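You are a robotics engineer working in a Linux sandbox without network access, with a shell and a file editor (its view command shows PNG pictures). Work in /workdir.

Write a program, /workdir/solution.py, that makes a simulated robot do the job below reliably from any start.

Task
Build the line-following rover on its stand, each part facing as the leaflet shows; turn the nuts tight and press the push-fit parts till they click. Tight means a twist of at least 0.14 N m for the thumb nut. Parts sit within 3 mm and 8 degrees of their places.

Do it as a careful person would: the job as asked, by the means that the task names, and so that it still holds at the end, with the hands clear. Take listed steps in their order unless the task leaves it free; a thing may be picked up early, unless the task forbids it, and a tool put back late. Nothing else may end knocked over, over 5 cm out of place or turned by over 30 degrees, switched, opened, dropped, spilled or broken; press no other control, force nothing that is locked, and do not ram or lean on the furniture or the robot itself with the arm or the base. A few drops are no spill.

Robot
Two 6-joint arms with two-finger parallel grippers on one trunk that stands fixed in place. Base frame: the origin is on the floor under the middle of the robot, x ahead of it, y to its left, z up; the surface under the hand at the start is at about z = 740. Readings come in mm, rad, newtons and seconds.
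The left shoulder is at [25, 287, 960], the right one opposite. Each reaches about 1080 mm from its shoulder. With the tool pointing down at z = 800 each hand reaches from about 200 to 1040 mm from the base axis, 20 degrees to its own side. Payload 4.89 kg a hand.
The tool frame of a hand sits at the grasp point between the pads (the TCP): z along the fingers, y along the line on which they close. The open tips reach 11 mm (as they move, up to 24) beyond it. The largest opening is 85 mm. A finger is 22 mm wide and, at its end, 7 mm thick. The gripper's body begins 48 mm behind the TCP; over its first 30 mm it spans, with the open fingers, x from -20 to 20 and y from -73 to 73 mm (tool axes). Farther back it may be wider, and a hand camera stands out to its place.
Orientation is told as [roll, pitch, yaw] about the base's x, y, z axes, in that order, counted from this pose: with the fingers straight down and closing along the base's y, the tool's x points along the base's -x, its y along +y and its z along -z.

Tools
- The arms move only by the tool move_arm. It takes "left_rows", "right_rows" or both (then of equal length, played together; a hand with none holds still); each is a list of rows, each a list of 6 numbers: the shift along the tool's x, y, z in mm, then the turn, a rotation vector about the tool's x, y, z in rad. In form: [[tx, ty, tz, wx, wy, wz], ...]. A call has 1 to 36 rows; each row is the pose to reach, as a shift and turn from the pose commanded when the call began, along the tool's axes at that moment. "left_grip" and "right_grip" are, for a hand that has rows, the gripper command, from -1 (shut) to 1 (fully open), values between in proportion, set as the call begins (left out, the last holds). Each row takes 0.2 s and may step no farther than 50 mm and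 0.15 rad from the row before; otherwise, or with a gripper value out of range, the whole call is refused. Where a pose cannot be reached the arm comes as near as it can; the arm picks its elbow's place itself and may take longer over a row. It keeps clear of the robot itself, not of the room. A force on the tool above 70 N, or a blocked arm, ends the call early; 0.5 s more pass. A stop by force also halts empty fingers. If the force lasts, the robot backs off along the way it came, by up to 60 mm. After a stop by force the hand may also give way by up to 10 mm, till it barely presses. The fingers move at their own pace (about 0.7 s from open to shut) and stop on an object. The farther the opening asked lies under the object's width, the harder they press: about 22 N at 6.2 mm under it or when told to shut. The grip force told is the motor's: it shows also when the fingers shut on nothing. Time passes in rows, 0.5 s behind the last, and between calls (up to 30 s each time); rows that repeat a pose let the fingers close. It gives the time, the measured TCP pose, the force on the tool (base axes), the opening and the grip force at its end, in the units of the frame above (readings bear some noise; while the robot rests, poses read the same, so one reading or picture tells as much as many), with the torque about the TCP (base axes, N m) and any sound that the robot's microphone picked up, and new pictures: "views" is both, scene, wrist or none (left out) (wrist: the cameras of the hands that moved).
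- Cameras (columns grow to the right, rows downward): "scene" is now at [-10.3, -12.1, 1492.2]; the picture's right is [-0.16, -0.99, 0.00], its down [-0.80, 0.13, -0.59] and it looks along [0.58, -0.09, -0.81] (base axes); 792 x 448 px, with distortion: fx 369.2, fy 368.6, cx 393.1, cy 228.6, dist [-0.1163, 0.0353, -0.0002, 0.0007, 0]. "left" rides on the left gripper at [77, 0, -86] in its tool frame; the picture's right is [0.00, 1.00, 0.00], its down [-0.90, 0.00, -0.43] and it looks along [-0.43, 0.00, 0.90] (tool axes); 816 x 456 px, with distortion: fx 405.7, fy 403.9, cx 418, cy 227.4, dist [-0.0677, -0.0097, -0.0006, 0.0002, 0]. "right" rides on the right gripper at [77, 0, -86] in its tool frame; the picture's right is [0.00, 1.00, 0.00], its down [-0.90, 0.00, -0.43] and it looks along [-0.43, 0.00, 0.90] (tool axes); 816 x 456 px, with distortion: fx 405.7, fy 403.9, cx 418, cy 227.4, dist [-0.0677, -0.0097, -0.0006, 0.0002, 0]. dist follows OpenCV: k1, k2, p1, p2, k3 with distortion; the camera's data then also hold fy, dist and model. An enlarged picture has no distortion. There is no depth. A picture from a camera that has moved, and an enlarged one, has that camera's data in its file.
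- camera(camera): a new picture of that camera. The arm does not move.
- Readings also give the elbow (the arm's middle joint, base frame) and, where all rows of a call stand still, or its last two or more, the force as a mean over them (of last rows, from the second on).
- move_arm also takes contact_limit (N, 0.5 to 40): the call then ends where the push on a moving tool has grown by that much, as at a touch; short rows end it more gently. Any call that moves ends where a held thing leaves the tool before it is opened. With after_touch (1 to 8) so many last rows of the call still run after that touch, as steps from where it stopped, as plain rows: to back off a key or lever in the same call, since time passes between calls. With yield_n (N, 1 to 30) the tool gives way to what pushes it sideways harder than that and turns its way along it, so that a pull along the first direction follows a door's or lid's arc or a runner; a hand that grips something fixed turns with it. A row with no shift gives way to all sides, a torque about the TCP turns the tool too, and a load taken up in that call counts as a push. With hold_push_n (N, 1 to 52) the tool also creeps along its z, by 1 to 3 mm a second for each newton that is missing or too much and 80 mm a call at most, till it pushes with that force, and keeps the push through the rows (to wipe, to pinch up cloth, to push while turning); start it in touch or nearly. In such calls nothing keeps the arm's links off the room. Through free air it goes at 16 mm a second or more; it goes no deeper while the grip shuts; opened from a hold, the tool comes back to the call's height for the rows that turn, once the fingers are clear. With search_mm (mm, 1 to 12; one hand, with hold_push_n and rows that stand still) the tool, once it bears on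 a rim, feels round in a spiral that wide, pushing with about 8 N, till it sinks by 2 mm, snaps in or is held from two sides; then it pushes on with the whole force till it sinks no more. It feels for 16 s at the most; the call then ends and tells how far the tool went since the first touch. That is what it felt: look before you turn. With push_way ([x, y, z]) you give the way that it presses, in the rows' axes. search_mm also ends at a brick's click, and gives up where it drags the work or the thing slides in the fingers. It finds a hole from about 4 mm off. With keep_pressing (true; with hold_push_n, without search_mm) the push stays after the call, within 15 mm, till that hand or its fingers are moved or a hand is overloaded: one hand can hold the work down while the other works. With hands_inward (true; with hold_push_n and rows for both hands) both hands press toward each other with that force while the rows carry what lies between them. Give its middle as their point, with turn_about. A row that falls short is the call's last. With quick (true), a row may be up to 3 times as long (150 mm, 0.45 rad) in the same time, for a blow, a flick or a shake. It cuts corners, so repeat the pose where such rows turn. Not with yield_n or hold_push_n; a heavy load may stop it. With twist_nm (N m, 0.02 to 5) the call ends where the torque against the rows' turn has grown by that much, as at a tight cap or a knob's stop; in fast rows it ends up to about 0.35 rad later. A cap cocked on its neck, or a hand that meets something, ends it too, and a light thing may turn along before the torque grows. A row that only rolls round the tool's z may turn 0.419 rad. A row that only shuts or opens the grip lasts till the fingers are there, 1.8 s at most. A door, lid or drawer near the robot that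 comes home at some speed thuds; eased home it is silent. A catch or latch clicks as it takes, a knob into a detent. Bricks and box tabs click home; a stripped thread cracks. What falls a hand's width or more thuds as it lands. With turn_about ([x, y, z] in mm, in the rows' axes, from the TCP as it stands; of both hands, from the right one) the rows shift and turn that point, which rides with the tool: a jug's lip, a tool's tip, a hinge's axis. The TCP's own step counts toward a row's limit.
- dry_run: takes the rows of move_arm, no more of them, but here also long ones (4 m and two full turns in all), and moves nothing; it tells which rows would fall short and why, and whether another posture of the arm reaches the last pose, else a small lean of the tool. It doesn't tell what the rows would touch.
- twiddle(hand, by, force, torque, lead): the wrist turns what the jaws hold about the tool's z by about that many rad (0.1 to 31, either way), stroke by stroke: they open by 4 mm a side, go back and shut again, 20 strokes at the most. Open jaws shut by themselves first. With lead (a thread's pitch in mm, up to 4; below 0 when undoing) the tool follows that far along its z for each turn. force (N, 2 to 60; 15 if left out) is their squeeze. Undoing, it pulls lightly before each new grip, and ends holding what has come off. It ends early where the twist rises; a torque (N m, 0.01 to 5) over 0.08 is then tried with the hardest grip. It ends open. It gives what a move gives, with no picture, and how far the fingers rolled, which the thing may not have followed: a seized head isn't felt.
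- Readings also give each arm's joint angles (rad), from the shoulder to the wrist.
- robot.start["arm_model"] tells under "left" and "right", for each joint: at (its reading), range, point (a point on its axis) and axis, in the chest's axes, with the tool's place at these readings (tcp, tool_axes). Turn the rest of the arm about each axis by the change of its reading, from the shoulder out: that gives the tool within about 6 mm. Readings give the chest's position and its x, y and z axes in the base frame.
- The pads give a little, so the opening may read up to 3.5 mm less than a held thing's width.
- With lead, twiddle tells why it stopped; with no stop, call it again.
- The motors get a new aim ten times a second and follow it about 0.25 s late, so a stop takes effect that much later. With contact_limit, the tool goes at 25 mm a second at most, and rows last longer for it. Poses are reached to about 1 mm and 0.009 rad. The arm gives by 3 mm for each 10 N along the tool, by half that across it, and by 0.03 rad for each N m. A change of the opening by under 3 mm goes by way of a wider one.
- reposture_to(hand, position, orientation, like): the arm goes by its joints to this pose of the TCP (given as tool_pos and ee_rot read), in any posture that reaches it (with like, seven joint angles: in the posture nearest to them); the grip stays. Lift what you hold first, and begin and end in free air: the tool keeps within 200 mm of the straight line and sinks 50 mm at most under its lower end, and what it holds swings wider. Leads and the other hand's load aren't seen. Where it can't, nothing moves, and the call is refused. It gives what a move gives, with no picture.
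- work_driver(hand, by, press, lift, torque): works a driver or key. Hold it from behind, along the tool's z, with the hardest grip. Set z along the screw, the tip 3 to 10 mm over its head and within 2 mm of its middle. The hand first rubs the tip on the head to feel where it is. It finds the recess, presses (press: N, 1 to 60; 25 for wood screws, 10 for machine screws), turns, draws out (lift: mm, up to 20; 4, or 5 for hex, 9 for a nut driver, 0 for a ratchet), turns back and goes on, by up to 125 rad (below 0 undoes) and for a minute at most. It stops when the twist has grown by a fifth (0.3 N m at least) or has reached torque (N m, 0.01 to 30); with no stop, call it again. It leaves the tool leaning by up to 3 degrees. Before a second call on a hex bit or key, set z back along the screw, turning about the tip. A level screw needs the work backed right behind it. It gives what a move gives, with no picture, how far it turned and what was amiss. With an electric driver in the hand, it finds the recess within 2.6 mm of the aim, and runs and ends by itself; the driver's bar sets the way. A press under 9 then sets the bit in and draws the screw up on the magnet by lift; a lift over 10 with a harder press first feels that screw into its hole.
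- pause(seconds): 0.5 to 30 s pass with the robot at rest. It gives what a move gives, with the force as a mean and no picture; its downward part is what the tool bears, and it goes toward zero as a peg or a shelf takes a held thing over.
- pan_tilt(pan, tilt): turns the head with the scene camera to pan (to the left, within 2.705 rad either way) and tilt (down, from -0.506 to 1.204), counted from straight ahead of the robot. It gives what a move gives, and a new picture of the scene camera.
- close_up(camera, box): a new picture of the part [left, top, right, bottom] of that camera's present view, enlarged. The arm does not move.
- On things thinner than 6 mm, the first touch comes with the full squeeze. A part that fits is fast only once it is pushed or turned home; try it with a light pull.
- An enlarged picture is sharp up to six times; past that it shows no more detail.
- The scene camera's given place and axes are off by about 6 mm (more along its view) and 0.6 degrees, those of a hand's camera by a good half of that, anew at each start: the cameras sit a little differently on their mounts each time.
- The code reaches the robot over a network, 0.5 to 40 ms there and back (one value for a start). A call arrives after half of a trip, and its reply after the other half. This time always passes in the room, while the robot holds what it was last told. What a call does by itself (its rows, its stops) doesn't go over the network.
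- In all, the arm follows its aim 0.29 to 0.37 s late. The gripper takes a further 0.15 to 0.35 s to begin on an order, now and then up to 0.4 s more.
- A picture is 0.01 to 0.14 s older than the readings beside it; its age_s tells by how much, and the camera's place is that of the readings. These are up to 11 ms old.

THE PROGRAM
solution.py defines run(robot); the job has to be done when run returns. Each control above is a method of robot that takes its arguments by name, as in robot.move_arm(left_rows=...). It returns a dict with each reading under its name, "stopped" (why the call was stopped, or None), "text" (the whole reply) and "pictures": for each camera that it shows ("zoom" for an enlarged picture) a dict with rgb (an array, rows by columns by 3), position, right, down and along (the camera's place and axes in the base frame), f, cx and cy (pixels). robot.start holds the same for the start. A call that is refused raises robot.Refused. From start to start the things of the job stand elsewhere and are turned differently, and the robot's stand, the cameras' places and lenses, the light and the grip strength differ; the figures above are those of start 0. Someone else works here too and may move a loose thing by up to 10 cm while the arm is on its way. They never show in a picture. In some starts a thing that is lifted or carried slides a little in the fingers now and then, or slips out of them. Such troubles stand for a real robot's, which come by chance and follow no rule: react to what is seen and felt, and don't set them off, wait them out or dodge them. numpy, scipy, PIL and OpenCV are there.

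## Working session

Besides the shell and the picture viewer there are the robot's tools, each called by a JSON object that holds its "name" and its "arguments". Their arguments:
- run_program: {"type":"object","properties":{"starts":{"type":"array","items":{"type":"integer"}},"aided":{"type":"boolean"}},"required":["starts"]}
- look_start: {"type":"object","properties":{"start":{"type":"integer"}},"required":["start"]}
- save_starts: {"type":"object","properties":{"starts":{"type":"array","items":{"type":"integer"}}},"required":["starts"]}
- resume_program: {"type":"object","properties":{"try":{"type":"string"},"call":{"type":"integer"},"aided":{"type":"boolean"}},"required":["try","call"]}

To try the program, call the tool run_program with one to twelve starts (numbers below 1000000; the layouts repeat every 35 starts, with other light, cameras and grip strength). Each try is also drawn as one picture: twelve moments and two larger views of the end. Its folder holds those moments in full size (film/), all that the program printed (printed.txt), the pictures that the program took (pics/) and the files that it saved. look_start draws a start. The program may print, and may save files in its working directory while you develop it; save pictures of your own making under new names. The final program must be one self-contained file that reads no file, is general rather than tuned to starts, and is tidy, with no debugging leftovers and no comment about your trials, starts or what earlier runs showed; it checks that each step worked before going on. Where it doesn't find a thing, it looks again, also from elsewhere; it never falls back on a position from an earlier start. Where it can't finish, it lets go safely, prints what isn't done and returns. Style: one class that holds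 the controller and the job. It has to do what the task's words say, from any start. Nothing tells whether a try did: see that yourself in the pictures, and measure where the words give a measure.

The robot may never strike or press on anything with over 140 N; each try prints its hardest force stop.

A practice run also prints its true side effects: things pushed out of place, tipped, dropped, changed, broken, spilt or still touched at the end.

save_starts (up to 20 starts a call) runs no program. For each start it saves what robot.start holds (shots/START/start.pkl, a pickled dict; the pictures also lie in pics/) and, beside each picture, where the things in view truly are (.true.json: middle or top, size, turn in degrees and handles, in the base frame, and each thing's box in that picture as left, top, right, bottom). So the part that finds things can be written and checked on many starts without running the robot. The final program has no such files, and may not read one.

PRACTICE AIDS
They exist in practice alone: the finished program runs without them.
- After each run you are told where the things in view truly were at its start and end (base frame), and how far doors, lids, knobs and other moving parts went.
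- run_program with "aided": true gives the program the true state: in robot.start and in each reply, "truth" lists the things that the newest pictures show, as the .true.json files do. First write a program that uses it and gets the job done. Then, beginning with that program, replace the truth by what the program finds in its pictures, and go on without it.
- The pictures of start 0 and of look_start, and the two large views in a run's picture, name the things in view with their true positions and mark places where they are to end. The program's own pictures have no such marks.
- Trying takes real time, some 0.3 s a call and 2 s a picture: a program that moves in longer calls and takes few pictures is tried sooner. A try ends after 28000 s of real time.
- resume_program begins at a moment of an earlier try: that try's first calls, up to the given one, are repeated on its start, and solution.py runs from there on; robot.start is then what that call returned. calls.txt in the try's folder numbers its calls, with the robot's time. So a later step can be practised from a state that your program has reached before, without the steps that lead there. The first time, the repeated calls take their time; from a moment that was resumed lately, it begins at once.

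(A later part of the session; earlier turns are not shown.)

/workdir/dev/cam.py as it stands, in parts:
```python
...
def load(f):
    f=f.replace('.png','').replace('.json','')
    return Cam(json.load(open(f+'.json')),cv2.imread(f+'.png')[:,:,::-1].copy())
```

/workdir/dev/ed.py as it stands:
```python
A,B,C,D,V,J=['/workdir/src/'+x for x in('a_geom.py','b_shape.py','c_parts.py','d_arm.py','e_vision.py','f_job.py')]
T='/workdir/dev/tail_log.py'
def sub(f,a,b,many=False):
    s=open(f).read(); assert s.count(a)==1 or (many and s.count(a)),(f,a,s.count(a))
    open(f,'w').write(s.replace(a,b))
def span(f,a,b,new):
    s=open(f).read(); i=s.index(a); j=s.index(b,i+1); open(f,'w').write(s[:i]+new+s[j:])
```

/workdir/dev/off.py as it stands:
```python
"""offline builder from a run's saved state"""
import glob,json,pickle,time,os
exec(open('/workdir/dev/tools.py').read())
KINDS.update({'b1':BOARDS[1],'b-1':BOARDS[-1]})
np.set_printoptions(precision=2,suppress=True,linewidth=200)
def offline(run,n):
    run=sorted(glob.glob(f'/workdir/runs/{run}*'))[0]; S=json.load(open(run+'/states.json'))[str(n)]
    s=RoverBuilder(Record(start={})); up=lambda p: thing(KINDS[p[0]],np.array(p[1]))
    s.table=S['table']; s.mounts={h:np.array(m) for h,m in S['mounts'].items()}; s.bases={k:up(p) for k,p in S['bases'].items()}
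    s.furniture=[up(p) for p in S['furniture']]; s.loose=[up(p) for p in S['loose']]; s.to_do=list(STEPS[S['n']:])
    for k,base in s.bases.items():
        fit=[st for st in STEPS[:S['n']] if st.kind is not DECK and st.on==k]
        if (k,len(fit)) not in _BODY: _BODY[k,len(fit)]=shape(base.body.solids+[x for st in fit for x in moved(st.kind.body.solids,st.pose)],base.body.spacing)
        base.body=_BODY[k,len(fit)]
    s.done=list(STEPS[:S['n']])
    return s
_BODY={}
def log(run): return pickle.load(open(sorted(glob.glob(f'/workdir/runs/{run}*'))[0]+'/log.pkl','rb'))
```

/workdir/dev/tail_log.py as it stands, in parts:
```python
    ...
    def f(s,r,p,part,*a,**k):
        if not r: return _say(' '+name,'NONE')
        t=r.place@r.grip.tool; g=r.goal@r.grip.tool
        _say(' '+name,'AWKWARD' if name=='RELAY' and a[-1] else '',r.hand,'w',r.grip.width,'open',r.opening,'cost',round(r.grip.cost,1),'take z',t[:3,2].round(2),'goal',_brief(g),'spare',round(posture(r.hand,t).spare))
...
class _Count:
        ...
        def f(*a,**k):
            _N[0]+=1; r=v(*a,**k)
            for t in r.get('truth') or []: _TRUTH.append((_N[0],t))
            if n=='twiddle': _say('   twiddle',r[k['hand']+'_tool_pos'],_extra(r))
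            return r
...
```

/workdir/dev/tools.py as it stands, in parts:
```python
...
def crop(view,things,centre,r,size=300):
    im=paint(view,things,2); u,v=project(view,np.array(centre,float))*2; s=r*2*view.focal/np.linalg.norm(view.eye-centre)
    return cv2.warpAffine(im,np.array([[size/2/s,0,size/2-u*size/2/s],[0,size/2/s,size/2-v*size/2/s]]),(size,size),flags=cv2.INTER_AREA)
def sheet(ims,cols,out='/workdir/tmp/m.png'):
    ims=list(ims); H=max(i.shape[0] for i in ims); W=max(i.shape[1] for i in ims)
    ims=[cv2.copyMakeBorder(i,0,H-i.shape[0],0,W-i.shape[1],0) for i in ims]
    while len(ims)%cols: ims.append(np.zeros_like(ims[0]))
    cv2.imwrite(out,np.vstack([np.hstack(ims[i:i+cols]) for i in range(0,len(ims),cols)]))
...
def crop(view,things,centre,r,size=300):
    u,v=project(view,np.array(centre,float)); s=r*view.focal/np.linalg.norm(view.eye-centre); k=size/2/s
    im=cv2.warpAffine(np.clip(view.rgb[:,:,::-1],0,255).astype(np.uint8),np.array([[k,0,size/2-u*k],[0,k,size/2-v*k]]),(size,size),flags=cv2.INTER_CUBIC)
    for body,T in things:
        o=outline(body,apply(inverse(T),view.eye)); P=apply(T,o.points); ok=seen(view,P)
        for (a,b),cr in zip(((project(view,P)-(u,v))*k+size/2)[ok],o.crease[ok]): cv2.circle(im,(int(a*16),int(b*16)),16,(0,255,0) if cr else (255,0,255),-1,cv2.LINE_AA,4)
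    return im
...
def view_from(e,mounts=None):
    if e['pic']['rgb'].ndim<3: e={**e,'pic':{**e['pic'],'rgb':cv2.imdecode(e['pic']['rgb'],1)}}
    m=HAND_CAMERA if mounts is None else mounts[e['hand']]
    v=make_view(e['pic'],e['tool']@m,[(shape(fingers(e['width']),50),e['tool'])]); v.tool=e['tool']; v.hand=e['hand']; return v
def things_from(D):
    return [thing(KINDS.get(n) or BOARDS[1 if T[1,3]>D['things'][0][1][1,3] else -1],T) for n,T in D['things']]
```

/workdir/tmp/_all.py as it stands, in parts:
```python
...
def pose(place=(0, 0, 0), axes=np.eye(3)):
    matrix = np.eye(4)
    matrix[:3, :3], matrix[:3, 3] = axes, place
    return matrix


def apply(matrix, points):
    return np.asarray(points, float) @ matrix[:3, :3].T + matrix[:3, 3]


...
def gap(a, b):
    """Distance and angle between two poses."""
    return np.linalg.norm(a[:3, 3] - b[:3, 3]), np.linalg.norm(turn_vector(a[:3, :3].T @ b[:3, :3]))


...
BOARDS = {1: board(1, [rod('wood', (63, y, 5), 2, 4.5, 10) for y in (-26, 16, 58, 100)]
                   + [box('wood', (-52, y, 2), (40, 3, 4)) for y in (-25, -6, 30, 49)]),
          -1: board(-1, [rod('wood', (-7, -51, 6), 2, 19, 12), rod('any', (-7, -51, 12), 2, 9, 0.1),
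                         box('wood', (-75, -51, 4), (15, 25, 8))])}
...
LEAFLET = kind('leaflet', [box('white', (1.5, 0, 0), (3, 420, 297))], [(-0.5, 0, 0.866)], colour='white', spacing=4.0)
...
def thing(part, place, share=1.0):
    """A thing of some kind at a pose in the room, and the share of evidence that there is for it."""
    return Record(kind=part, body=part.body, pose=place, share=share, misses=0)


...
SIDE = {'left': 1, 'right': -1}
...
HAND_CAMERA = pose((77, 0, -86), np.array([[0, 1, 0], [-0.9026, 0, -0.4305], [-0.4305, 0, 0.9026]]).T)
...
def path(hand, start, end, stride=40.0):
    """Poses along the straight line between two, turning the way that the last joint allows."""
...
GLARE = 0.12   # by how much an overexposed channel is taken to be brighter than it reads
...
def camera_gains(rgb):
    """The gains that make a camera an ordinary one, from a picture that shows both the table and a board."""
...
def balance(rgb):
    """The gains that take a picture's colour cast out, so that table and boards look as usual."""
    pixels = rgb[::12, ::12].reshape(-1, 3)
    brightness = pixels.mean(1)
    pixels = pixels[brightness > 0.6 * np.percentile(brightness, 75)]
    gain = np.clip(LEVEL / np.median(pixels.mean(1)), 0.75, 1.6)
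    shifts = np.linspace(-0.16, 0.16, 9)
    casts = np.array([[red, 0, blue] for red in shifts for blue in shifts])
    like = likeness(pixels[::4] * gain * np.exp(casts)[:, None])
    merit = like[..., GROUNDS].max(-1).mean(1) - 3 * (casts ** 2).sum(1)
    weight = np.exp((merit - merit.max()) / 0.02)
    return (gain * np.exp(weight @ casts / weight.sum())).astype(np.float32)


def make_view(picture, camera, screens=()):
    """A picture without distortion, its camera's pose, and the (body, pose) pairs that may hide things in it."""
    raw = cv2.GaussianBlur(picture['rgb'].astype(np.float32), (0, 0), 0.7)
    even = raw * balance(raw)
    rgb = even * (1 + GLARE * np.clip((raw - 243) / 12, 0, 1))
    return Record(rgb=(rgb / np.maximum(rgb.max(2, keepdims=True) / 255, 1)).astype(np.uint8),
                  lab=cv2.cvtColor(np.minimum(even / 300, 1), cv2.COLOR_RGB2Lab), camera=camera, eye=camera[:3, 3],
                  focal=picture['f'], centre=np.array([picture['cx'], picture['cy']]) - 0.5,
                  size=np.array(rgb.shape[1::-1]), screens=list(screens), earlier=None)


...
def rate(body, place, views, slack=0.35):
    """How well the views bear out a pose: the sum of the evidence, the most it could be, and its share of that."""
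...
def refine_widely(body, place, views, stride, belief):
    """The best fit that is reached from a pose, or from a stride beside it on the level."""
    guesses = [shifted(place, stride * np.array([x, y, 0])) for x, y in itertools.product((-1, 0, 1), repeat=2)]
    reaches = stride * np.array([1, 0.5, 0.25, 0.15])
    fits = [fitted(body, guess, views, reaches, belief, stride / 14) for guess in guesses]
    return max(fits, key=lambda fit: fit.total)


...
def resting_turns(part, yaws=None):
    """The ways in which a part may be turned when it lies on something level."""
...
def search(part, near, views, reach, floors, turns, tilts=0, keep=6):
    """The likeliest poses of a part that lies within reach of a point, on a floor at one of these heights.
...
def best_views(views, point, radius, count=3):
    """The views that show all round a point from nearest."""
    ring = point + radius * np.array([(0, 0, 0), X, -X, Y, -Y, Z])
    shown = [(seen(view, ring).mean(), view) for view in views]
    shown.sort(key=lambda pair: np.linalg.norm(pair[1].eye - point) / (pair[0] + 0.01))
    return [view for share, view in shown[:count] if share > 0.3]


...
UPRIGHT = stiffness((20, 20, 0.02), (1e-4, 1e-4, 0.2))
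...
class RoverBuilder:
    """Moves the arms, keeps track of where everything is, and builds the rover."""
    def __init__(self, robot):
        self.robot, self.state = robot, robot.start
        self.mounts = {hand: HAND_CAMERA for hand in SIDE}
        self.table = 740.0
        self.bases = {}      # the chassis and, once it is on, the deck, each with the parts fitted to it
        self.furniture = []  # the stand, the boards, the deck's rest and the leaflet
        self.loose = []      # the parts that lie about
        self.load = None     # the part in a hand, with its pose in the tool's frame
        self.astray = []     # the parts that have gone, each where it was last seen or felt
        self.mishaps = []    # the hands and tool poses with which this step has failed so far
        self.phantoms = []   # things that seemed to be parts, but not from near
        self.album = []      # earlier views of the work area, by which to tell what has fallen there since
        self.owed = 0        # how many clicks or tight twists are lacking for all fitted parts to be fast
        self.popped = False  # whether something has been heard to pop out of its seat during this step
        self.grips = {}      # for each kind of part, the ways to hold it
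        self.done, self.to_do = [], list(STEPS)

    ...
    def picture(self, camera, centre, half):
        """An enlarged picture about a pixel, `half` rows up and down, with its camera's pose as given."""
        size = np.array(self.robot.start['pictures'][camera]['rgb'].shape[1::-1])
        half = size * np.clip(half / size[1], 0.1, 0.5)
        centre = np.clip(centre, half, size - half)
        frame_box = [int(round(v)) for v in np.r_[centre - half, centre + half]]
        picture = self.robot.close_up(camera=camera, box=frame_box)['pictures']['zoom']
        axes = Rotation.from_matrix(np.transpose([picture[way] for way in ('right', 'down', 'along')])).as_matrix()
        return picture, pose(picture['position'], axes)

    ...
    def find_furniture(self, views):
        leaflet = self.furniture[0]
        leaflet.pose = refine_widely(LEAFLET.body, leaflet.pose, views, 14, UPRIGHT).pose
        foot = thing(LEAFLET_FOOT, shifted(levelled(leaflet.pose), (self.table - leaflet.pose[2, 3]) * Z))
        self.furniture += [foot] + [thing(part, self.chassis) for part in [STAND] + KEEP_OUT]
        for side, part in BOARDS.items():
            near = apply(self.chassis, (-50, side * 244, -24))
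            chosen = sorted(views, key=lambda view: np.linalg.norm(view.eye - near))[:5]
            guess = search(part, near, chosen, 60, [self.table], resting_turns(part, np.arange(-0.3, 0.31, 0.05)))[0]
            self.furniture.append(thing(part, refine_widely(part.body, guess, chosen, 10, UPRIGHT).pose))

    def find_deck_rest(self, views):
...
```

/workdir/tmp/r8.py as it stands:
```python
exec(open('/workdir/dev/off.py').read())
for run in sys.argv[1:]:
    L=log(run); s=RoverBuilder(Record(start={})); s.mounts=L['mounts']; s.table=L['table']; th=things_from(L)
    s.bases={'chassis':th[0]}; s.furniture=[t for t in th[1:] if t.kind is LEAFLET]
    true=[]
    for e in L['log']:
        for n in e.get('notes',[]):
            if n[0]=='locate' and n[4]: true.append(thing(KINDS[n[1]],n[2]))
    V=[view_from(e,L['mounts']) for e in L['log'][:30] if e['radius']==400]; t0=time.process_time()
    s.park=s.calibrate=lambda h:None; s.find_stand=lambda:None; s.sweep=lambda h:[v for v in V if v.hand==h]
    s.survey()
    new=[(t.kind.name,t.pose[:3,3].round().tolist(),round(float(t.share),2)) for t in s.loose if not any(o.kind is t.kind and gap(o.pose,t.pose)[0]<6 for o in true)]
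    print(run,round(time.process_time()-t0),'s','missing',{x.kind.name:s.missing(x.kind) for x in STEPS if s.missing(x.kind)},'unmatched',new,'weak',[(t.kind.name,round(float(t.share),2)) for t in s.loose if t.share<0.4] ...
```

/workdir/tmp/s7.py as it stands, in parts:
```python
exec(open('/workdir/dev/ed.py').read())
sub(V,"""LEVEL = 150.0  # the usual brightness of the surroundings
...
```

```bash
cd /workdir; cat > tmp/s9.py <<'E'
exec(open('/workdir/dev/ed.py').read())
sub(V,'''def make_view(picture, camera, screens=()):
    """A picture without distortion, its camera's pose, and the (body, pose) pairs that may hide things in it."""
    raw = cv2.GaussianBlur(picture['rgb'].astype(np.float32), (0, 0), 0.7)
    even = raw * balance(raw)
    rgb = even * (1 + GLARE * np.clip((raw - 243) / 12, 0, 1))
''','''def make_view(picture, camera, screens=()):
    """A picture without distortion, its camera's pose, and the (body, pose) pairs that may hide things in it."""
    raw = cv2.GaussianBlur(picture['rgb'].astype(np.float32), (0, 0), 0.7)
    overexposed = np.clip((raw - 243) / 12, 0, 1)
    plain = raw * (1 + (picture['gains'] - 1) * (1 - overexposed[..., 1:2]))
    even = plain * balance(plain)
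    rgb = even * (1 + GLARE * overexposed)
''')
sub(V,'''"""The gains that take a picture's colour cast out, so that table and boards look as usual."""''','''"""The gains that take out what is left of a picture's colour cast, so that table and boards look as usual."""''')
sub(J,'''        self.mounts = {hand: HAND_CAMERA for hand in SIDE}
''','''        self.mounts = {hand: HAND_CAMERA for hand in SIDE}
        self.gains = {camera: camera_gains(picture['rgb']) for camera, picture in robot.start['pictures'].items()}
''')
sub(J,'''        return picture, pose(picture['position'], axes)''','''        return {**picture, 'gains': self.gains[camera]}, pose(picture['position'], axes)''')
E
python tmp/s9.py; grep -rl "Record(start={})" dev tmp/r8.py | xargs sed -i "s/Record(start={})/Record(start={'pictures':{}})/g"
cat >> dev/off.py <<'E'
def log(run):
    d=sorted(glob.glob(f'/workdir/runs/{run}')+glob.glob(f'/workdir/runs/{run}*'),key=len)[0]; L=pickle.load(open(d+'/log.pkl','rb')); G={}
    for h in SIDE:
        if os.path.exists(d+f'/pics/000_{h}.png'): im=cv2.imread(d+f'/pics/000_{h}.png')[:,:,::-1]
        else: im=np.vstack([cv2.imdecode(e['pic']['rgb'],1) if e['pic']['rgb'].ndim<3 else e['pic']['rgb'] for e in L['log'][:30] if e['hand']==h][:3])
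        G[h]=camera_gains(im) if not os.environ.get('NOGAIN') else np.ones(3,np.float32)
    for e in L['log']: e['pic']['gains']=G[e['hand']]
    return L
E
cat > tmp/t1.py <<'E'
exec(open('/workdir/dev/off.py').read())
ims=[]
for run in sys.argv[1:]:
    L=log(run); th=things_from(L); C=th[0].pose; table=L['table']
    V=[view_from(e,L['mounts']) for e in L['log'][:30] if e['radius']==400]
    for side,part in BOARDS.items():
        near=apply(C,(-50,side*244,-24)); chosen=sorted(V,key=lambda view:np.linalg.norm(view.eye-near))[:5]
        gs=search(part,near,chosen,60,[table],resting_turns(part,np.arange(-0.3,0.31,0.05)))
        for g in gs+[pose(near)]:
            t=time.time(); f=refine_widely(part.body,g,chosen,10,UPRIGHT); print(run,side,'guess',(g[:3,3]-near).round(),g[1,0].round(2),'fit',(f.pose[:3,3]-near).round(1),round(f.total),round(f.amount),round(f.share,2),round(time.time()-t,1))
            if side<0: ims+=[crop(v,[(part.body,f.pose)],near,190,320) for v in chosen]
sheet(ims,5)
E
NOGAIN=1 python tmp/t1.py 034_start95;  python tmp/t1.py 034_start95
```

```text
034_start95 1 guess [0. 0. 0.] -0.0 fit [ 0.   1.1 -0. ] 21580 30159 0.72 0.9
034_start95 1 guess [-9.  0.  0.] 0.15 fit [ 0.   1.1 -0. ] 21556 30159 0.71 0.9
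034_start95 1 guess [-24.   4.   0.] -0.25 fit [-11.5  14.   -0. ] 14136 28682 -0.45 0.9
034_start95 1 guess [ -9. -13.   0.] 0.25 fit [-8.5 -0.9 -0. ] 14117 29093 -0.49 0.9
034_start95 1 guess [0. 0. 0.] 0.0 fit [ 0.   1.1 -0. ] 21580 30159 0.72 0.9
034_start95 -1 guess [-56.   2.   0.] -0.0 fit [-41.1  -0.9  -0. ] 8707 15796 0.11 0.6
034_start95 -1 guess [-58.  -6.   0.] 0.1 fit [-43.7  -3.6   0. ] 8389 15442 -0.11 0.6
034_start95 -1 guess [-58. -15.   0.] 0.15 fit [-48.1  -7.7   0. ] 7789 14966 -0.33 0.6
034_start95 -1 guess [-47.   9.   0.] -0.2 fit [-36.8   9.6  -0. ] 7891 16343 -0.46 0.7
034_start95 -1 guess [-43. -28.   0.] 0.3 fit [-32.3 -24.1   0. ] 7459 16863 -0.48 0.7
034_start95 -1 guess [0. 0. 0.] 0.0 fit [-0.2 -0.7 -0. ] 13485 20083 0.67 0.7
034_start95 1 guess [0. 0. 0.] -0.0 fit [ 0.   1.1 -0. ] 21642 30159 0.72 1.0
034_start95 1 guess [-9.  4.  0.] -0.1 fit [ 0.   1.1 -0. ] 21643 30159 0.72 1.0
034_start95 1 guess [-4. -9.  0.] 0.15 fit [ 0.   1.1 -0. ] 21594 30159 0.72 1.0
034_start95 1 guess [-19.   6.   0.] -0.2 fit [-9.8  9.6  0. ] 14805 29287 -0.42 0.9
034_start95 1 guess [-28.   0.   0.] -0.3 fit [-18.8  12.2   0. ] 13454 27704 -0.52 1.0
034_start95 1 guess [-15.  -2.   0.] 0.3 fit [-16.   -2.9  -0. ] 13251 28196 -0.5 1.0
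034_start95 1 guess [0. 0. 0.] 0.0 fit [ 0.   1.1 -0. ] 21642 30159 0.72 1.0
034_start95 -1 guess [-54.   0.   0.] -0.0 fit [-41.   -0.9  -0. ] 8984 15831 0.12 0.7
034_start95 -1 guess [-51.  -9.   0.] 0.1 fit [-41.1  -1.   -0. ] 9007 15769 0.12 0.7
034_start95 -1 guess [-54.  13.   0.] -0.15 fit [-43.1   4.4  -0. ] 8389 15642 -0.33 0.7
034_start95 -1 guess [-56. -19.   0.] 0.25 fit [-44.4 -14.3   0. ] 7873 15446 -0.5 0.7
034_start95 -1 guess [0. 0. 0.] 0.0 fit [-0.2 -0.7 -0. ] 13779 20083 0.69 0.6
```

View /workdir/tmp/m.png

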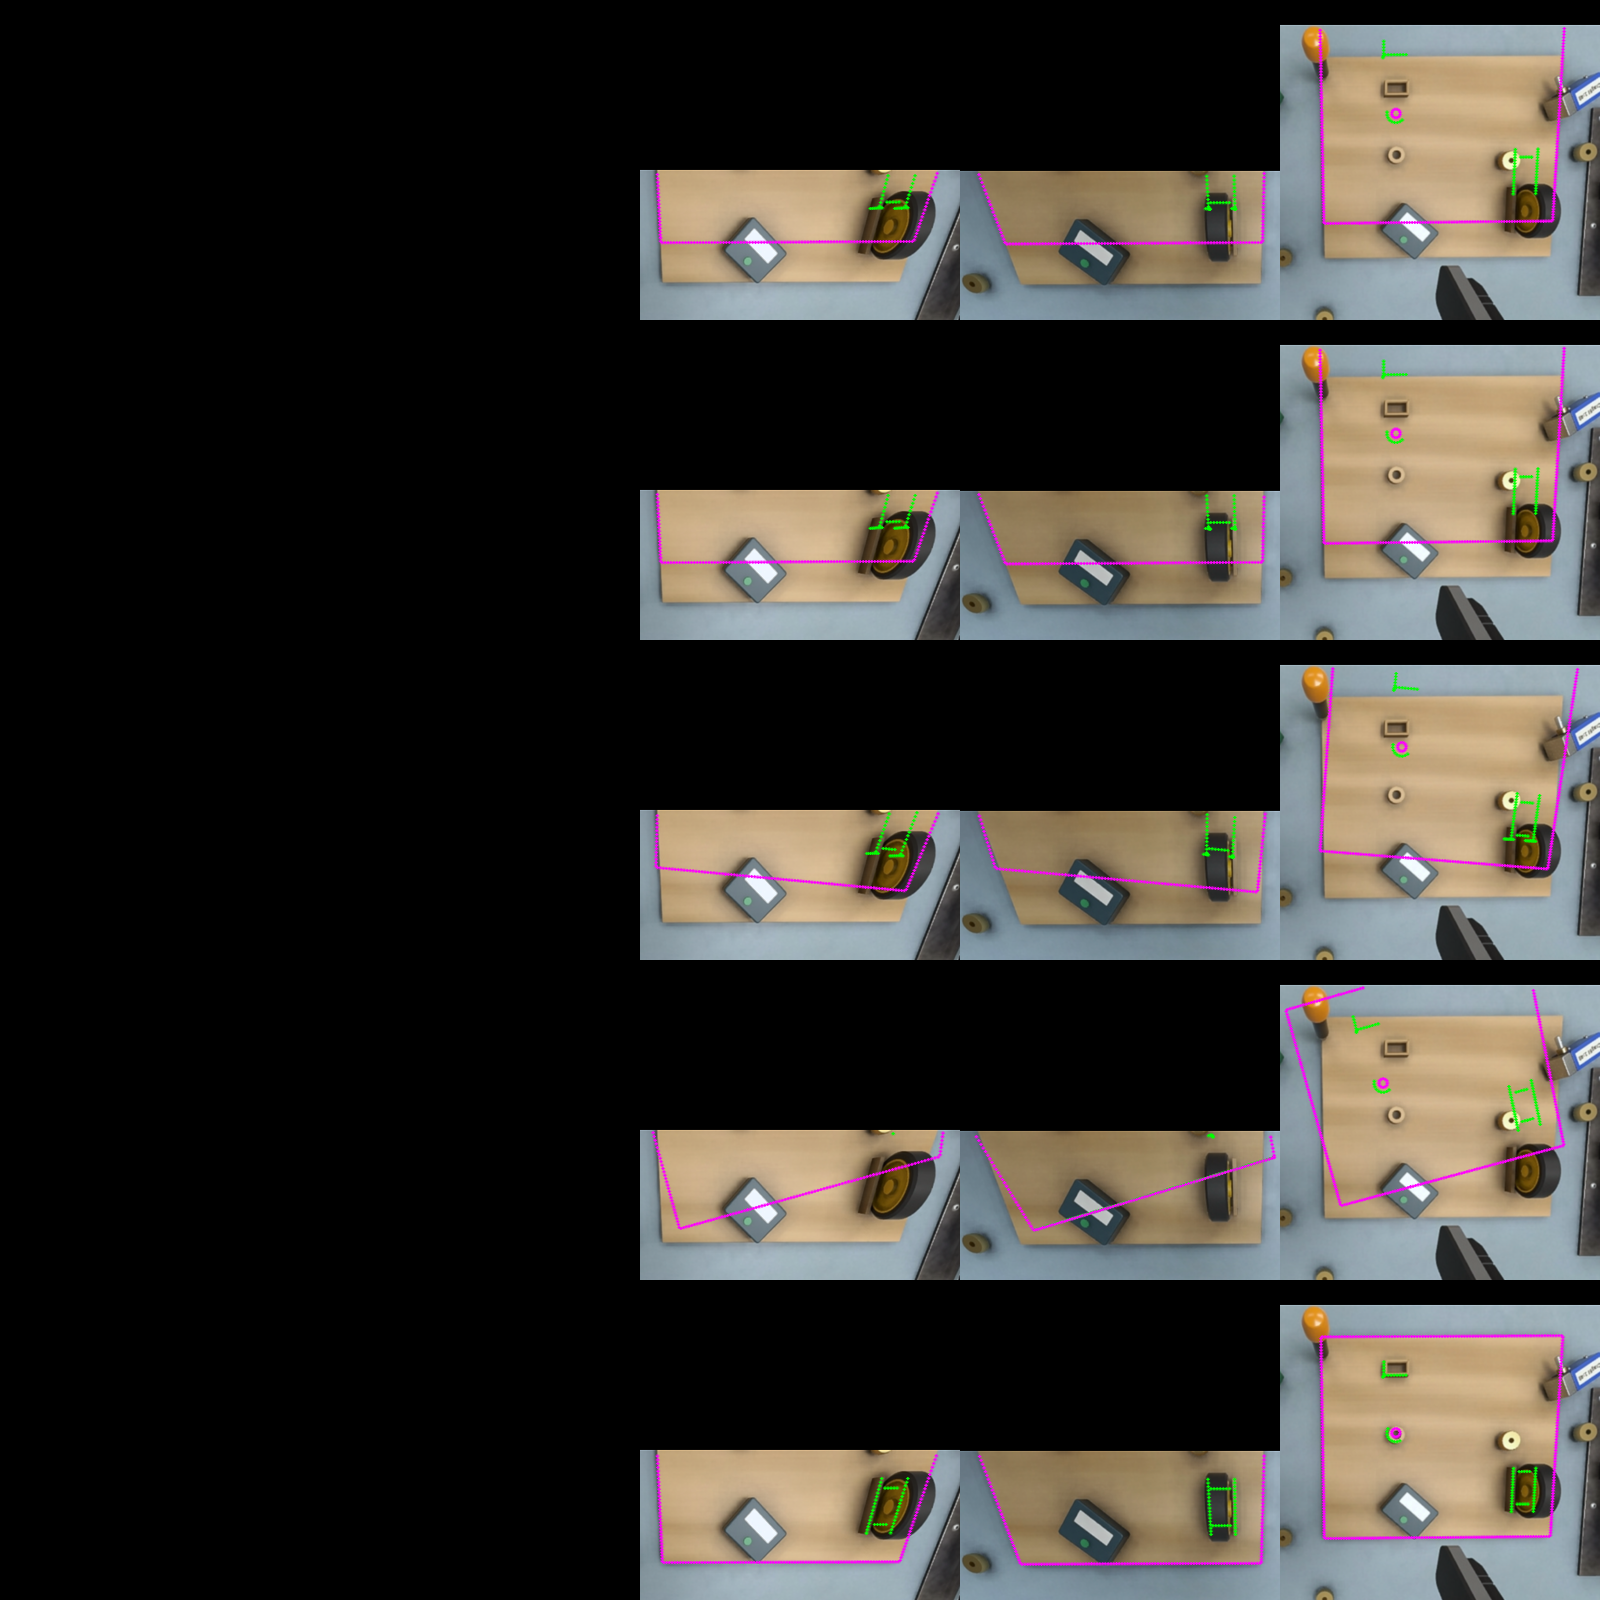

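```bash
cd /workdir; cat > tmp/t2.py <<'E'
exec(open('/workdir/dev/ed.py').read())
sub(J,'''            chosen = sorted(views, key=lambda view: np.linalg.norm(view.eye - near))[:5]
            guess = search(part, near, chosen, 60, [self.table], resting_turns(part, np.arange(-0.3, 0.31, 0.05)))[0]
            self.furniture.append(thing(part, refine_widely(part.body, guess, chosen, 10, UPRIGHT).pose))
''','''            chosen, turns = best_views(views, near, 110, 4), resting_turns(part, np.arange(-0.3, 0.31, 0.05))
            guesses = search(part, near, chosen, 60, [self.table], turns, keep=2) + [pose(near)]
            fits = [refine_widely(part.body, guess, chosen, 10, UPRIGHT) for guess in guesses]
            self.furniture.append(thing(part, max(fits, key=lambda fit: fit.share).pose))
''')
E
python tmp/t2.py; cat > tmp/runs.py <<'E'
import glob,os,pickle,json
R={}
for run in sorted(glob.glob('/workdir/runs/0[23]*/log.pkl')):
    L=pickle.load(open(run,'rb'))
    if isinstance(L,dict) and 'log' in L and len(L['log'])>=28 and L['log'][0].get('radius')==200: R[int(os.path.dirname(run).split('start')[1])]=run.split('/')[-2]
json.dump(list(R.values()),open('/workdir/tmp/runs.json','w'))
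E
python tmp/runs.py; cat > tmp/t3.py <<'E'
exec(open('/workdir/dev/off.py').read())
for run in json.load(open('/workdir/tmp/runs.json'))[int(sys.argv[1])::2]:
    L=log(run); th=things_from(L); s=RoverBuilder(Record(start={'pictures':{}})); s.table=L['table']; s.bases={'chassis':th[0]}; s.furniture=[thing(LEAFLET,t.pose) for t in th if t.kind is LEAFLET]
    V=[view_from(e,L['mounts']) for e in L['log'][:30] if e['radius']==400]
    s.find_furniture(V); line=f'{run:14s} leaf {rate(LEAFLET.body,s.furniture[0].pose,V,1).share:.2f}'
    for t in s.furniture[-2:]:
        old=[o for o in th if o.kind is t.kind][0]; side=1 if t.kind is BOARDS[1] else -1
        line+=f' | {(t.pose[:3,3]-apply(s.chassis,(-50,side*244,-24))).round(0)} sh {rate(t.body,t.pose,V,0.7).share:.2f} old {rate(t.body,old.pose,V,0.7).share:.2f} d {gap(old.pose,t.pose)[0]:.1f}'
    print(line,flush=True)
E
export OMP_NUM_THREADS=1; (python tmp/t3.py 0 > tmp/o0.txt 2>&1 & python tmp/t3.py 1 > tmp/o1.txt 2>&1; wait); cat tmp/o0.txt tmp/o1.txt | sort | sed 's/  */ /g;s/\.\]/]/g;s/\. / /g'
```

```text
020_start11 leaf 0.19 | [13 -2 -0] sh 0.71 old 0.71 d 0.4 | [-1 -6 -0] sh 0.74 old 0.74 d 0.2
020_start14 leaf 0.19 | [ 3 14 0] sh 0.79 old 0.79 d 0.1 | [ 1 -1 0] sh 0.76 old 0.76 d 0.1
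020_start19 leaf 0.25 | [20 2 -0] sh 0.78 old 0.78 d 0.6 | [ 0 -1 -0] sh 0.82 old 0.82 d 0.8
021_start0 leaf 0.24 | [-0 1 -0] sh 0.74 old 0.74 d 0.2 | [-0 -1 -0] sh 0.73 old 0.74 d 0.2
022_start1 leaf 0.17 | [-1 1 -0] sh 0.80 old 0.80 d 0.2 | [ 0 -1 -0] sh 0.80 old 0.80 d 0.2
022_start2 leaf 0.25 | [-0 1 -0] sh 0.78 old 0.77 d 0.2 | [ 0 -1 -0] sh 0.81 old 0.81 d 0.5
022_start4 leaf 0.18 | [-3 -0 -0] sh 0.80 old 0.80 d 0.2 | [ 0 -1 -0] sh 0.75 old 0.76 d 0.3
022_start5 leaf 0.09 | [-0 1 0] sh 0.82 old 0.82 d 0.2 | [-1 -1 -0] sh 0.78 old 0.79 d 0.1
022_start7 leaf 0.29 | [ 0 1 -0] sh 0.86 old 0.85 d 0.2 | [-0 -1 -0] sh 0.74 old 0.75 d 0.3
022_start9 leaf 0.25 | [ 0 1 -0] sh 0.83 old 0.83 d 0.1 | [-0 -1 0] sh 0.82 old 0.81 d 0.1
025_start8 leaf 0.22 | [-13 -6 -0] sh 0.77 old 0.77 d 0.1 | [-25 5 -0] sh 0.75 old 0.74 d 0.5
026_start12 leaf 0.25 | [10 -7 -0] sh 0.81 old 0.80 d 0.2 | [ 1 -0 -0] sh 0.77 old 0.78 d 0.4
026_start13 leaf 0.14 | [-2 16 -0] sh 0.82 old 0.81 d 0.5 | [ 21 -10 0] sh 0.81 old 0.81 d 0.5
026_start15 leaf 0.31 | [ 23 -11 -0] sh 0.83 old 0.83 d 0.5 | [ 0 -1 -0] sh 0.76 old 0.76 d 0.2
026_start16 leaf 0.21 | [-13 -1 -0] sh 0.76 old 0.76 d 0.4 | [ 1 -1 -0] sh 0.81 old 0.82 d 0.1
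026_start18 leaf 0.23 | [ -6 -21 -0] sh 0.80 old 0.80 d 0.3 | [-0 -1 -0] sh 0.81 old 0.82 d 0.1
027_start3 leaf 0.15 | [-0 1 -0] sh 0.82 old 0.82 d 0.4 | [ 0 -1 -0] sh 0.80 old 0.80 d 0.8
028_start20 leaf 0.24 | [ 0 1 -0] sh 0.83 old 0.83 d 0.4 | [-0 -1 -0] sh 0.77 old 0.77 d 0.0
028_start21 leaf 0.21 | [-2 -2 -0] sh 0.75 old 0.74 d 0.3 | [ 0 -1 -0] sh 0.75 old 0.75 d 0.2
028_start22 leaf 0.20 | [-0 1 -0] sh 0.78 old 0.78 d 0.4 | [-0 -1 -0] sh 0.80 old 0.80 d 0.3
028_start23 leaf 0.20 | [-1 1 0] sh 0.83 old 0.83 d 0.5 | [ 0 -1 -0] sh 0.82 old 0.82 d 0.6
028_start24 leaf 0.21 | [-6 13 -0] sh 0.82 old 0.82 d 0.2 | [ 0 -1 -0] sh 0.81 old 0.81 d 0.2
028_start25 leaf 0.17 | [ 0 1 -0] sh 0.75 old 0.76 d 0.2 | [-0 -1 -0] sh 0.67 old 0.68 d 1.0
028_start26 leaf 0.13 | [-0 1 -0] sh 0.80 old 0.79 d 0.2 | [-0 -1 0] sh 0.76 old 0.77 d 0.2
028_start27 leaf 0.27 | [-0 1 -0] sh 0.85 old 0.85 d 0.2 | [ 0 -0 -0] sh 0.78 old 0.78 d 0.4
028_start28 leaf 0.11 | [ 0 1 -0] sh 0.82 old 0.83 d 0.3 | [-14 -9 -0] sh 0.75 old 0.75 d 0.4
029_start29 leaf 0.25 | [-0 1 -0] sh 0.78 old 0.78 d 0.3 | [ 0 -1 -0] sh 0.64 old 0.65 d 0.4
030_start30 leaf 0.24 | [-0 1 -0] sh 0.79 old 0.79 d 0.3 | [ 0 -1 0] sh 0.83 old 0.83 d 0.3
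030_start31 leaf 0.23 | [-0 1 -0] sh 0.78 old 0.79 d 0.1 | [ 0 -1 -0] sh 0.69 old 0.69 d 0.4
030_start32 leaf 0.22 | [-1 1 -0] sh 0.78 old 0.78 d 0.2 | [13 7 -0] sh 0.74 old 0.75 d 0.2
030_start33 leaf 0.22 | [-5 6 -0] sh 0.74 old 0.73 d 0.3 | [ 6 -15 0] sh 0.79 old -0.34 d 13.2
030_start34 leaf 0.18 | [-11 -6 -0] sh 0.76 old 0.76 d 0.1 | [-0 -1 -0] sh 0.78 old 0.78 d 0.5
030_start38 leaf 0.29 | [ 0 1 -0] sh 0.21 old 0.20 d 0.2 | [-0 -1 -0] sh 0.72 old 0.72 d 0.3
030_start45 leaf 0.14 | [-0 1 -0] sh 0.79 old 0.79 d 0.2 | [ 0 -1 0] sh 0.74 old 0.74 d 0.1
030_start51 leaf 0.32 | [-12 -1 -0] sh 0.67 old 0.68 d 0.5 | [ 1 -1 -0] sh 0.77 old 0.77 d 0.6
030_start64 leaf 0.34 | [-0 0 -0] sh 0.84 old 0.84 d 0.5 | [ 1 -2 0] sh 0.68 old 0.68 d 0.3
031_start59 leaf 0.22 | [-6 13 -0] sh 0.82 old 0.82 d 0.1 | [-0 -0 -0] sh 0.80 old 0.80 d 0.4
032_start70 leaf 0.33 | [-0 1 -0] sh 0.79 old 0.79 d 0.0 | [-0 -1 -0] sh 0.72 old 0.72 d 0.0
032_start71 leaf 0.13 | [-0 1 -0] sh 0.78 old 0.79 d 0.1 | [ 1 -1 -0] sh 0.81 old 0.81 d 0.1
032_start72 leaf 0.25 | [-0 1 -0] sh 0.77 old 0.77 d 0.2 | [-0 -1 -0] sh 0.76 old 0.76 d 0.0
032_start74 leaf 0.23 | [-4 -0 -0] sh 0.80 old 0.80 d 0.1 | [-0 -1 -0] sh 0.76 old 0.76 d 0.1
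032_start75 leaf 0.18 | [-1 1 -0] sh 0.83 old 0.83 d 0.0 | [ 1 -1 -0] sh 0.77 old 0.77 d 0.0
032_start76 leaf 0.22 | [ 0 1 -0] sh 0.73 old 0.73 d 0.0 | [-16 5 -0] sh 0.73 old 0.73 d 0.0
032_start77 leaf 0.28 | [ 0 1 -0] sh 0.84 old 0.84 d 0.1 | [-0 -1 -0] sh 0.73 old 0.73 d 0.1
032_start78 leaf 0.26 | [-13 -6 -0] sh 0.78 old 0.78 d 0.0 | [-26 5 -0] sh 0.78 old 0.78 d 0.0
032_start79 leaf 0.16 | [-0 1 -0] sh 0.79 old 0.79 d 0.0 | [ 0 -1 -0] sh 0.80 old 0.80 d 0.0
032_start81 leaf 0.26 | [13 -3 -0] sh 0.67 old 0.67 d 0.1 | [-1 -6 0] sh 0.67 old 0.67 d 0.4
033_start103 leaf 0.18 | [-4 6 -0] sh 0.77 old 0.77 d 0.3 | [ 6 -15 -0] sh 0.75 old 0.75 d 0.3
033_start73 leaf 0.19 | [-0 1 -0] sh 0.83 old 0.83 d 0.1 | [ 0 -1 0] sh 0.80 old 0.81 d 0.2
033_start82 leaf 0.33 | [10 -7 -0] sh 0.82 old 0.82 d 0.0 | [-0 -1 -0] sh 0.84 old 0.84 d 0.0
033_start83 leaf 0.19 | [-2 16 -0] sh 0.77 old 0.78 d 0.3 | [ 21 -10 -0] sh 0.77 old 0.77 d 0.1
033_start84 leaf 0.37 | [ 3 14 -0] sh 0.78 old 0.78 d 0.1 | [ 0 -1 -0] sh 0.77 old 0.77 d 0.0
033_start85 leaf 0.29 | [ 23 -12 -0] sh 0.83 old 0.83 d 0.2 | [ 1 -1 -0] sh 0.82 old 0.83 d 0.2
033_start87 leaf 0.25 | [-0 5 -0] sh 0.76 old 0.76 d 0.1 | [-0 -1 -0] sh 0.62 old 0.62 d 0.0
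033_start88 leaf 0.34 | [ -5 -21 -0] sh 0.77 old 0.77 d 0.0 | [-0 -1 0] sh 0.74 old 0.73 d 0.1
033_start89 leaf 0.16 | [19 2 0] sh 0.78 old 0.78 d 0.2 | [-0 -1 0] sh 0.80 old 0.80 d 0.3
033_start94 leaf 0.23 | [-6 13 -0] sh 0.83 old 0.83 d 0.1 | [-0 -1 -0] sh 0.80 old 0.80 d 0.3
034_start120 leaf 0.31 | [ 23 -11 -0] sh 0.83 old 0.83 d 0.1 | [ 1 -1 -0] sh 0.81 old 0.82 d 0.2
034_start80 leaf 0.27 | [-0 1 -0] sh 0.78 old 0.78 d 0.0 | [ 0 -1 -0] sh 0.79 old 0.79 d 0.0
034_start86 leaf 0.24 | [-12 -1 -0] sh 0.77 old 0.77 d 0.3 | [ 1 -1 -0] sh 0.82 old 0.83 d 0.2
034_start90 leaf 0.28 | [-1 1 -0] sh 0.83 old 0.83 d 0.1 | [ 0 -1 -0] sh 0.77 old 0.77 d 0.0
034_start91 leaf 0.22 | [-1 -1 -0] sh 0.74 old 0.74 d 0.0 | [ 0 -1 -0] sh 0.73 old 0.73 d 0.0
034_start92 leaf 0.21 | [ 0 1 -0] sh 0.75 old 0.75 d 0.0 | [-0 -1 -0] sh 0.75 old 0.75 d 0.0
034_start93 leaf 0.25 | [-0 0 -0] sh 0.83 old 0.83 d 0.3 | [ 1 -2 -0] sh 0.83 old 0.83 d 0.4
034_start95 leaf 0.24 | [ 0 1 -0] sh 0.74 old 0.74 d 0.1 | [ 0 -0 -0] sh 0.74 old 0.03 d 41.1
034_start96 leaf 0.26 | [-1 1 -0] sh 0.82 old 0.82 d 0.0 | [ 0 -1 -0] sh 0.77 old 0.77 d 0.0
034_start97 leaf 0.24 | [-0 1 -0] sh 0.70 old -0.05 d 69.6 | [-0 -1 0] sh 0.59 old 0.59 d 0.1
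```

```bash
cd /workdir; export OMP_NUM_THREADS=1; (python tmp/r8.py 034_start95 028_start28 034_start90 > tmp/o0.txt 2>&1 & python tmp/r8.py 034_start97 030_start38 034_start91 > tmp/o1.txt 2>&1; wait); cat tmp/o0.txt tmp/o1.txt; for r in 90 91 96; do echo "## $r"; grep -B3 -A3 "FAILED\|LOST\|ASIDE" runs/034_start$r/trace.txt | cut -c1-200; done
```

```text
034_start95 44 s missing {} unmatched [] weak [('controller', 0.35), ('spacer', 0.29)] rest True
028_start28 48 s missing {} unmatched [('controller', [758.0, -233.0, 754.0], 0.52)] weak [('thumb nut', 0.37), ('thumb nut', 0.32)] rest True
034_start90 44 s missing {} unmatched [] weak [] rest True
034_start97 55 s missing {} unmatched [('cell', [775.0, 30.0, 740.0], 0.9), ('spacer', [791.0, 249.0, 755.0], 0.32)] weak [('spacer', 0.32), ('thumb nut', 0.26)] rest True
030_start38 39 s missing {} unmatched [('spacer', [839.0, 515.0, 758.0], 0.3), ('spacer', [582.0, 499.0, 756.0], 0.13)] weak [('spacer', 0.3), ('spacer', 0.28), ('spacer', 0.24), ('spacer', 0.13)] rest True
034_start91 42 s missing {} unmatched [] weak [] rest True
## 90
[1195s c668] == 14 thumb nut
[1201s c673]  locate thumb nut True [ 497.7 -273.2  754.6] z[0.02 0.01 1.  ] x[ 0.99 -0.15 -0.02] moved [0.96 0.02] views [155, 156] share 0.49 
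[1202s c673]  plan  right w 21 open 34 cost 0.0 take z [-0.02 -0.01 -1.  ] goal [581.7 -54.7 837.8] z[ 0.  0. -1.] x[0.25 0.97 0.  ] spare 156
[1209s c681]  TAKE FAILED w 34.2 False view 157
[1218s c688]  locate thumb nut False [ 507.7 -289.9  759. ] z[-0.88 -0.46 -0.14] x[-0.23  0.15  0.96] moved [19.94  1.74] views [158, 159, 160] share -0.41 
[1230s c696]   places [[551, -272, 752], [481, -377, 752], [611, -135, 752], [623, -295, 752], [664, -135, 752]]
[1236s c701]  locate thumb nut True [ 557.5 -267.7  754.7] z[-0. -0.  1.] x[ 1.   -0.05  0.  ] moved [0.44 0.01] views [164, 165] share 0.66 
## 91
[1696s c809]  plan  right w 21 open 34 cost 0.0 take z [-0.02 -0.04 -1.  ] goal [657.5 -59.2 837.9] z[ 0.  0. -1.] x[-0.49  0.87  0.  ] spare 308
[1703s c816]  take w 20.6 [ 0.31  0.    0.69 -0.21  0.08  0.13] view 165
[1706s c818]    . {} d [ 665.2 -261.8  816.4] F [0.5, 0.3, -0.7] w 0.0 ['stopped in row 11 (right hand): the held thing left the tool; the commanded pose is now the measured one']
[1706s c818]   TRAVEL FAILED right [657.7 -59.5 857.6] z[-0. -0. -1.] x[-0.5   0.87  0.  ] from [ 665.2 -261.8  816.4] z[-0.01 -0.01 -1.  ] x[-0.97 -0.23  0.01]
[1707s c819]  LOST thumb nut [ 664.7 -262.2  790.3] z[0.01 0.01 1.  ] x[ 0.97  0.23 -0.01]
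[1719s c827]   places [[665, -341, 752], [688, -376, 752], [683, -131, 752], [495, -129, 752], [495, -379, 752]]
[1727s c832]  locate thumb nut True [ 667.6 -334.4  753.9] z[-0.   -0.02  1.  ] x[0.98 0.21 0.01] moved [0.65 0.03] views [169, 170] share 0.56 
[1727s c832]   follow 3 views (166, 168) doubtful [] missing 0
## 96
[ 480s c214]  RELAY NONE
[ 497s c214]  RELAY AWKWARD left w 18 open 22 cost 1.3 take z [ 0.47 -0.16 -0.87] goal [508.9 157.1 781.1] z[-0.   -0.5  -0.87] x[ 0.    0.87 -0.5 ] spare 160
[ 517s c223]  take w 17.6 [ 0.18  0.   -0.48 -0.13  0.07 -0.03] view 58
[ 518s c224]   DRAWN ASIDE [1.6 4.6 2.9]
[ 525s c227]    . {'contact_limit': 3} d [-154.5  264.9  -26.3] F [-0.4, -0.1, 0.0] w 17.6 ['touch']
[ 526s c229]  put down ('cell', '[508.9 154.1 756.6] z[-0.01  0.01  1.  ] x[ 0.01  1.   -0.01]')
[ 532s c234]  locate cell True [508.9 153.8 756.7] z[-0.04 -0.    1.  ] x[0. 1. 0.] moved [0.3  0.01] views [59, 60] share 0.75 
```

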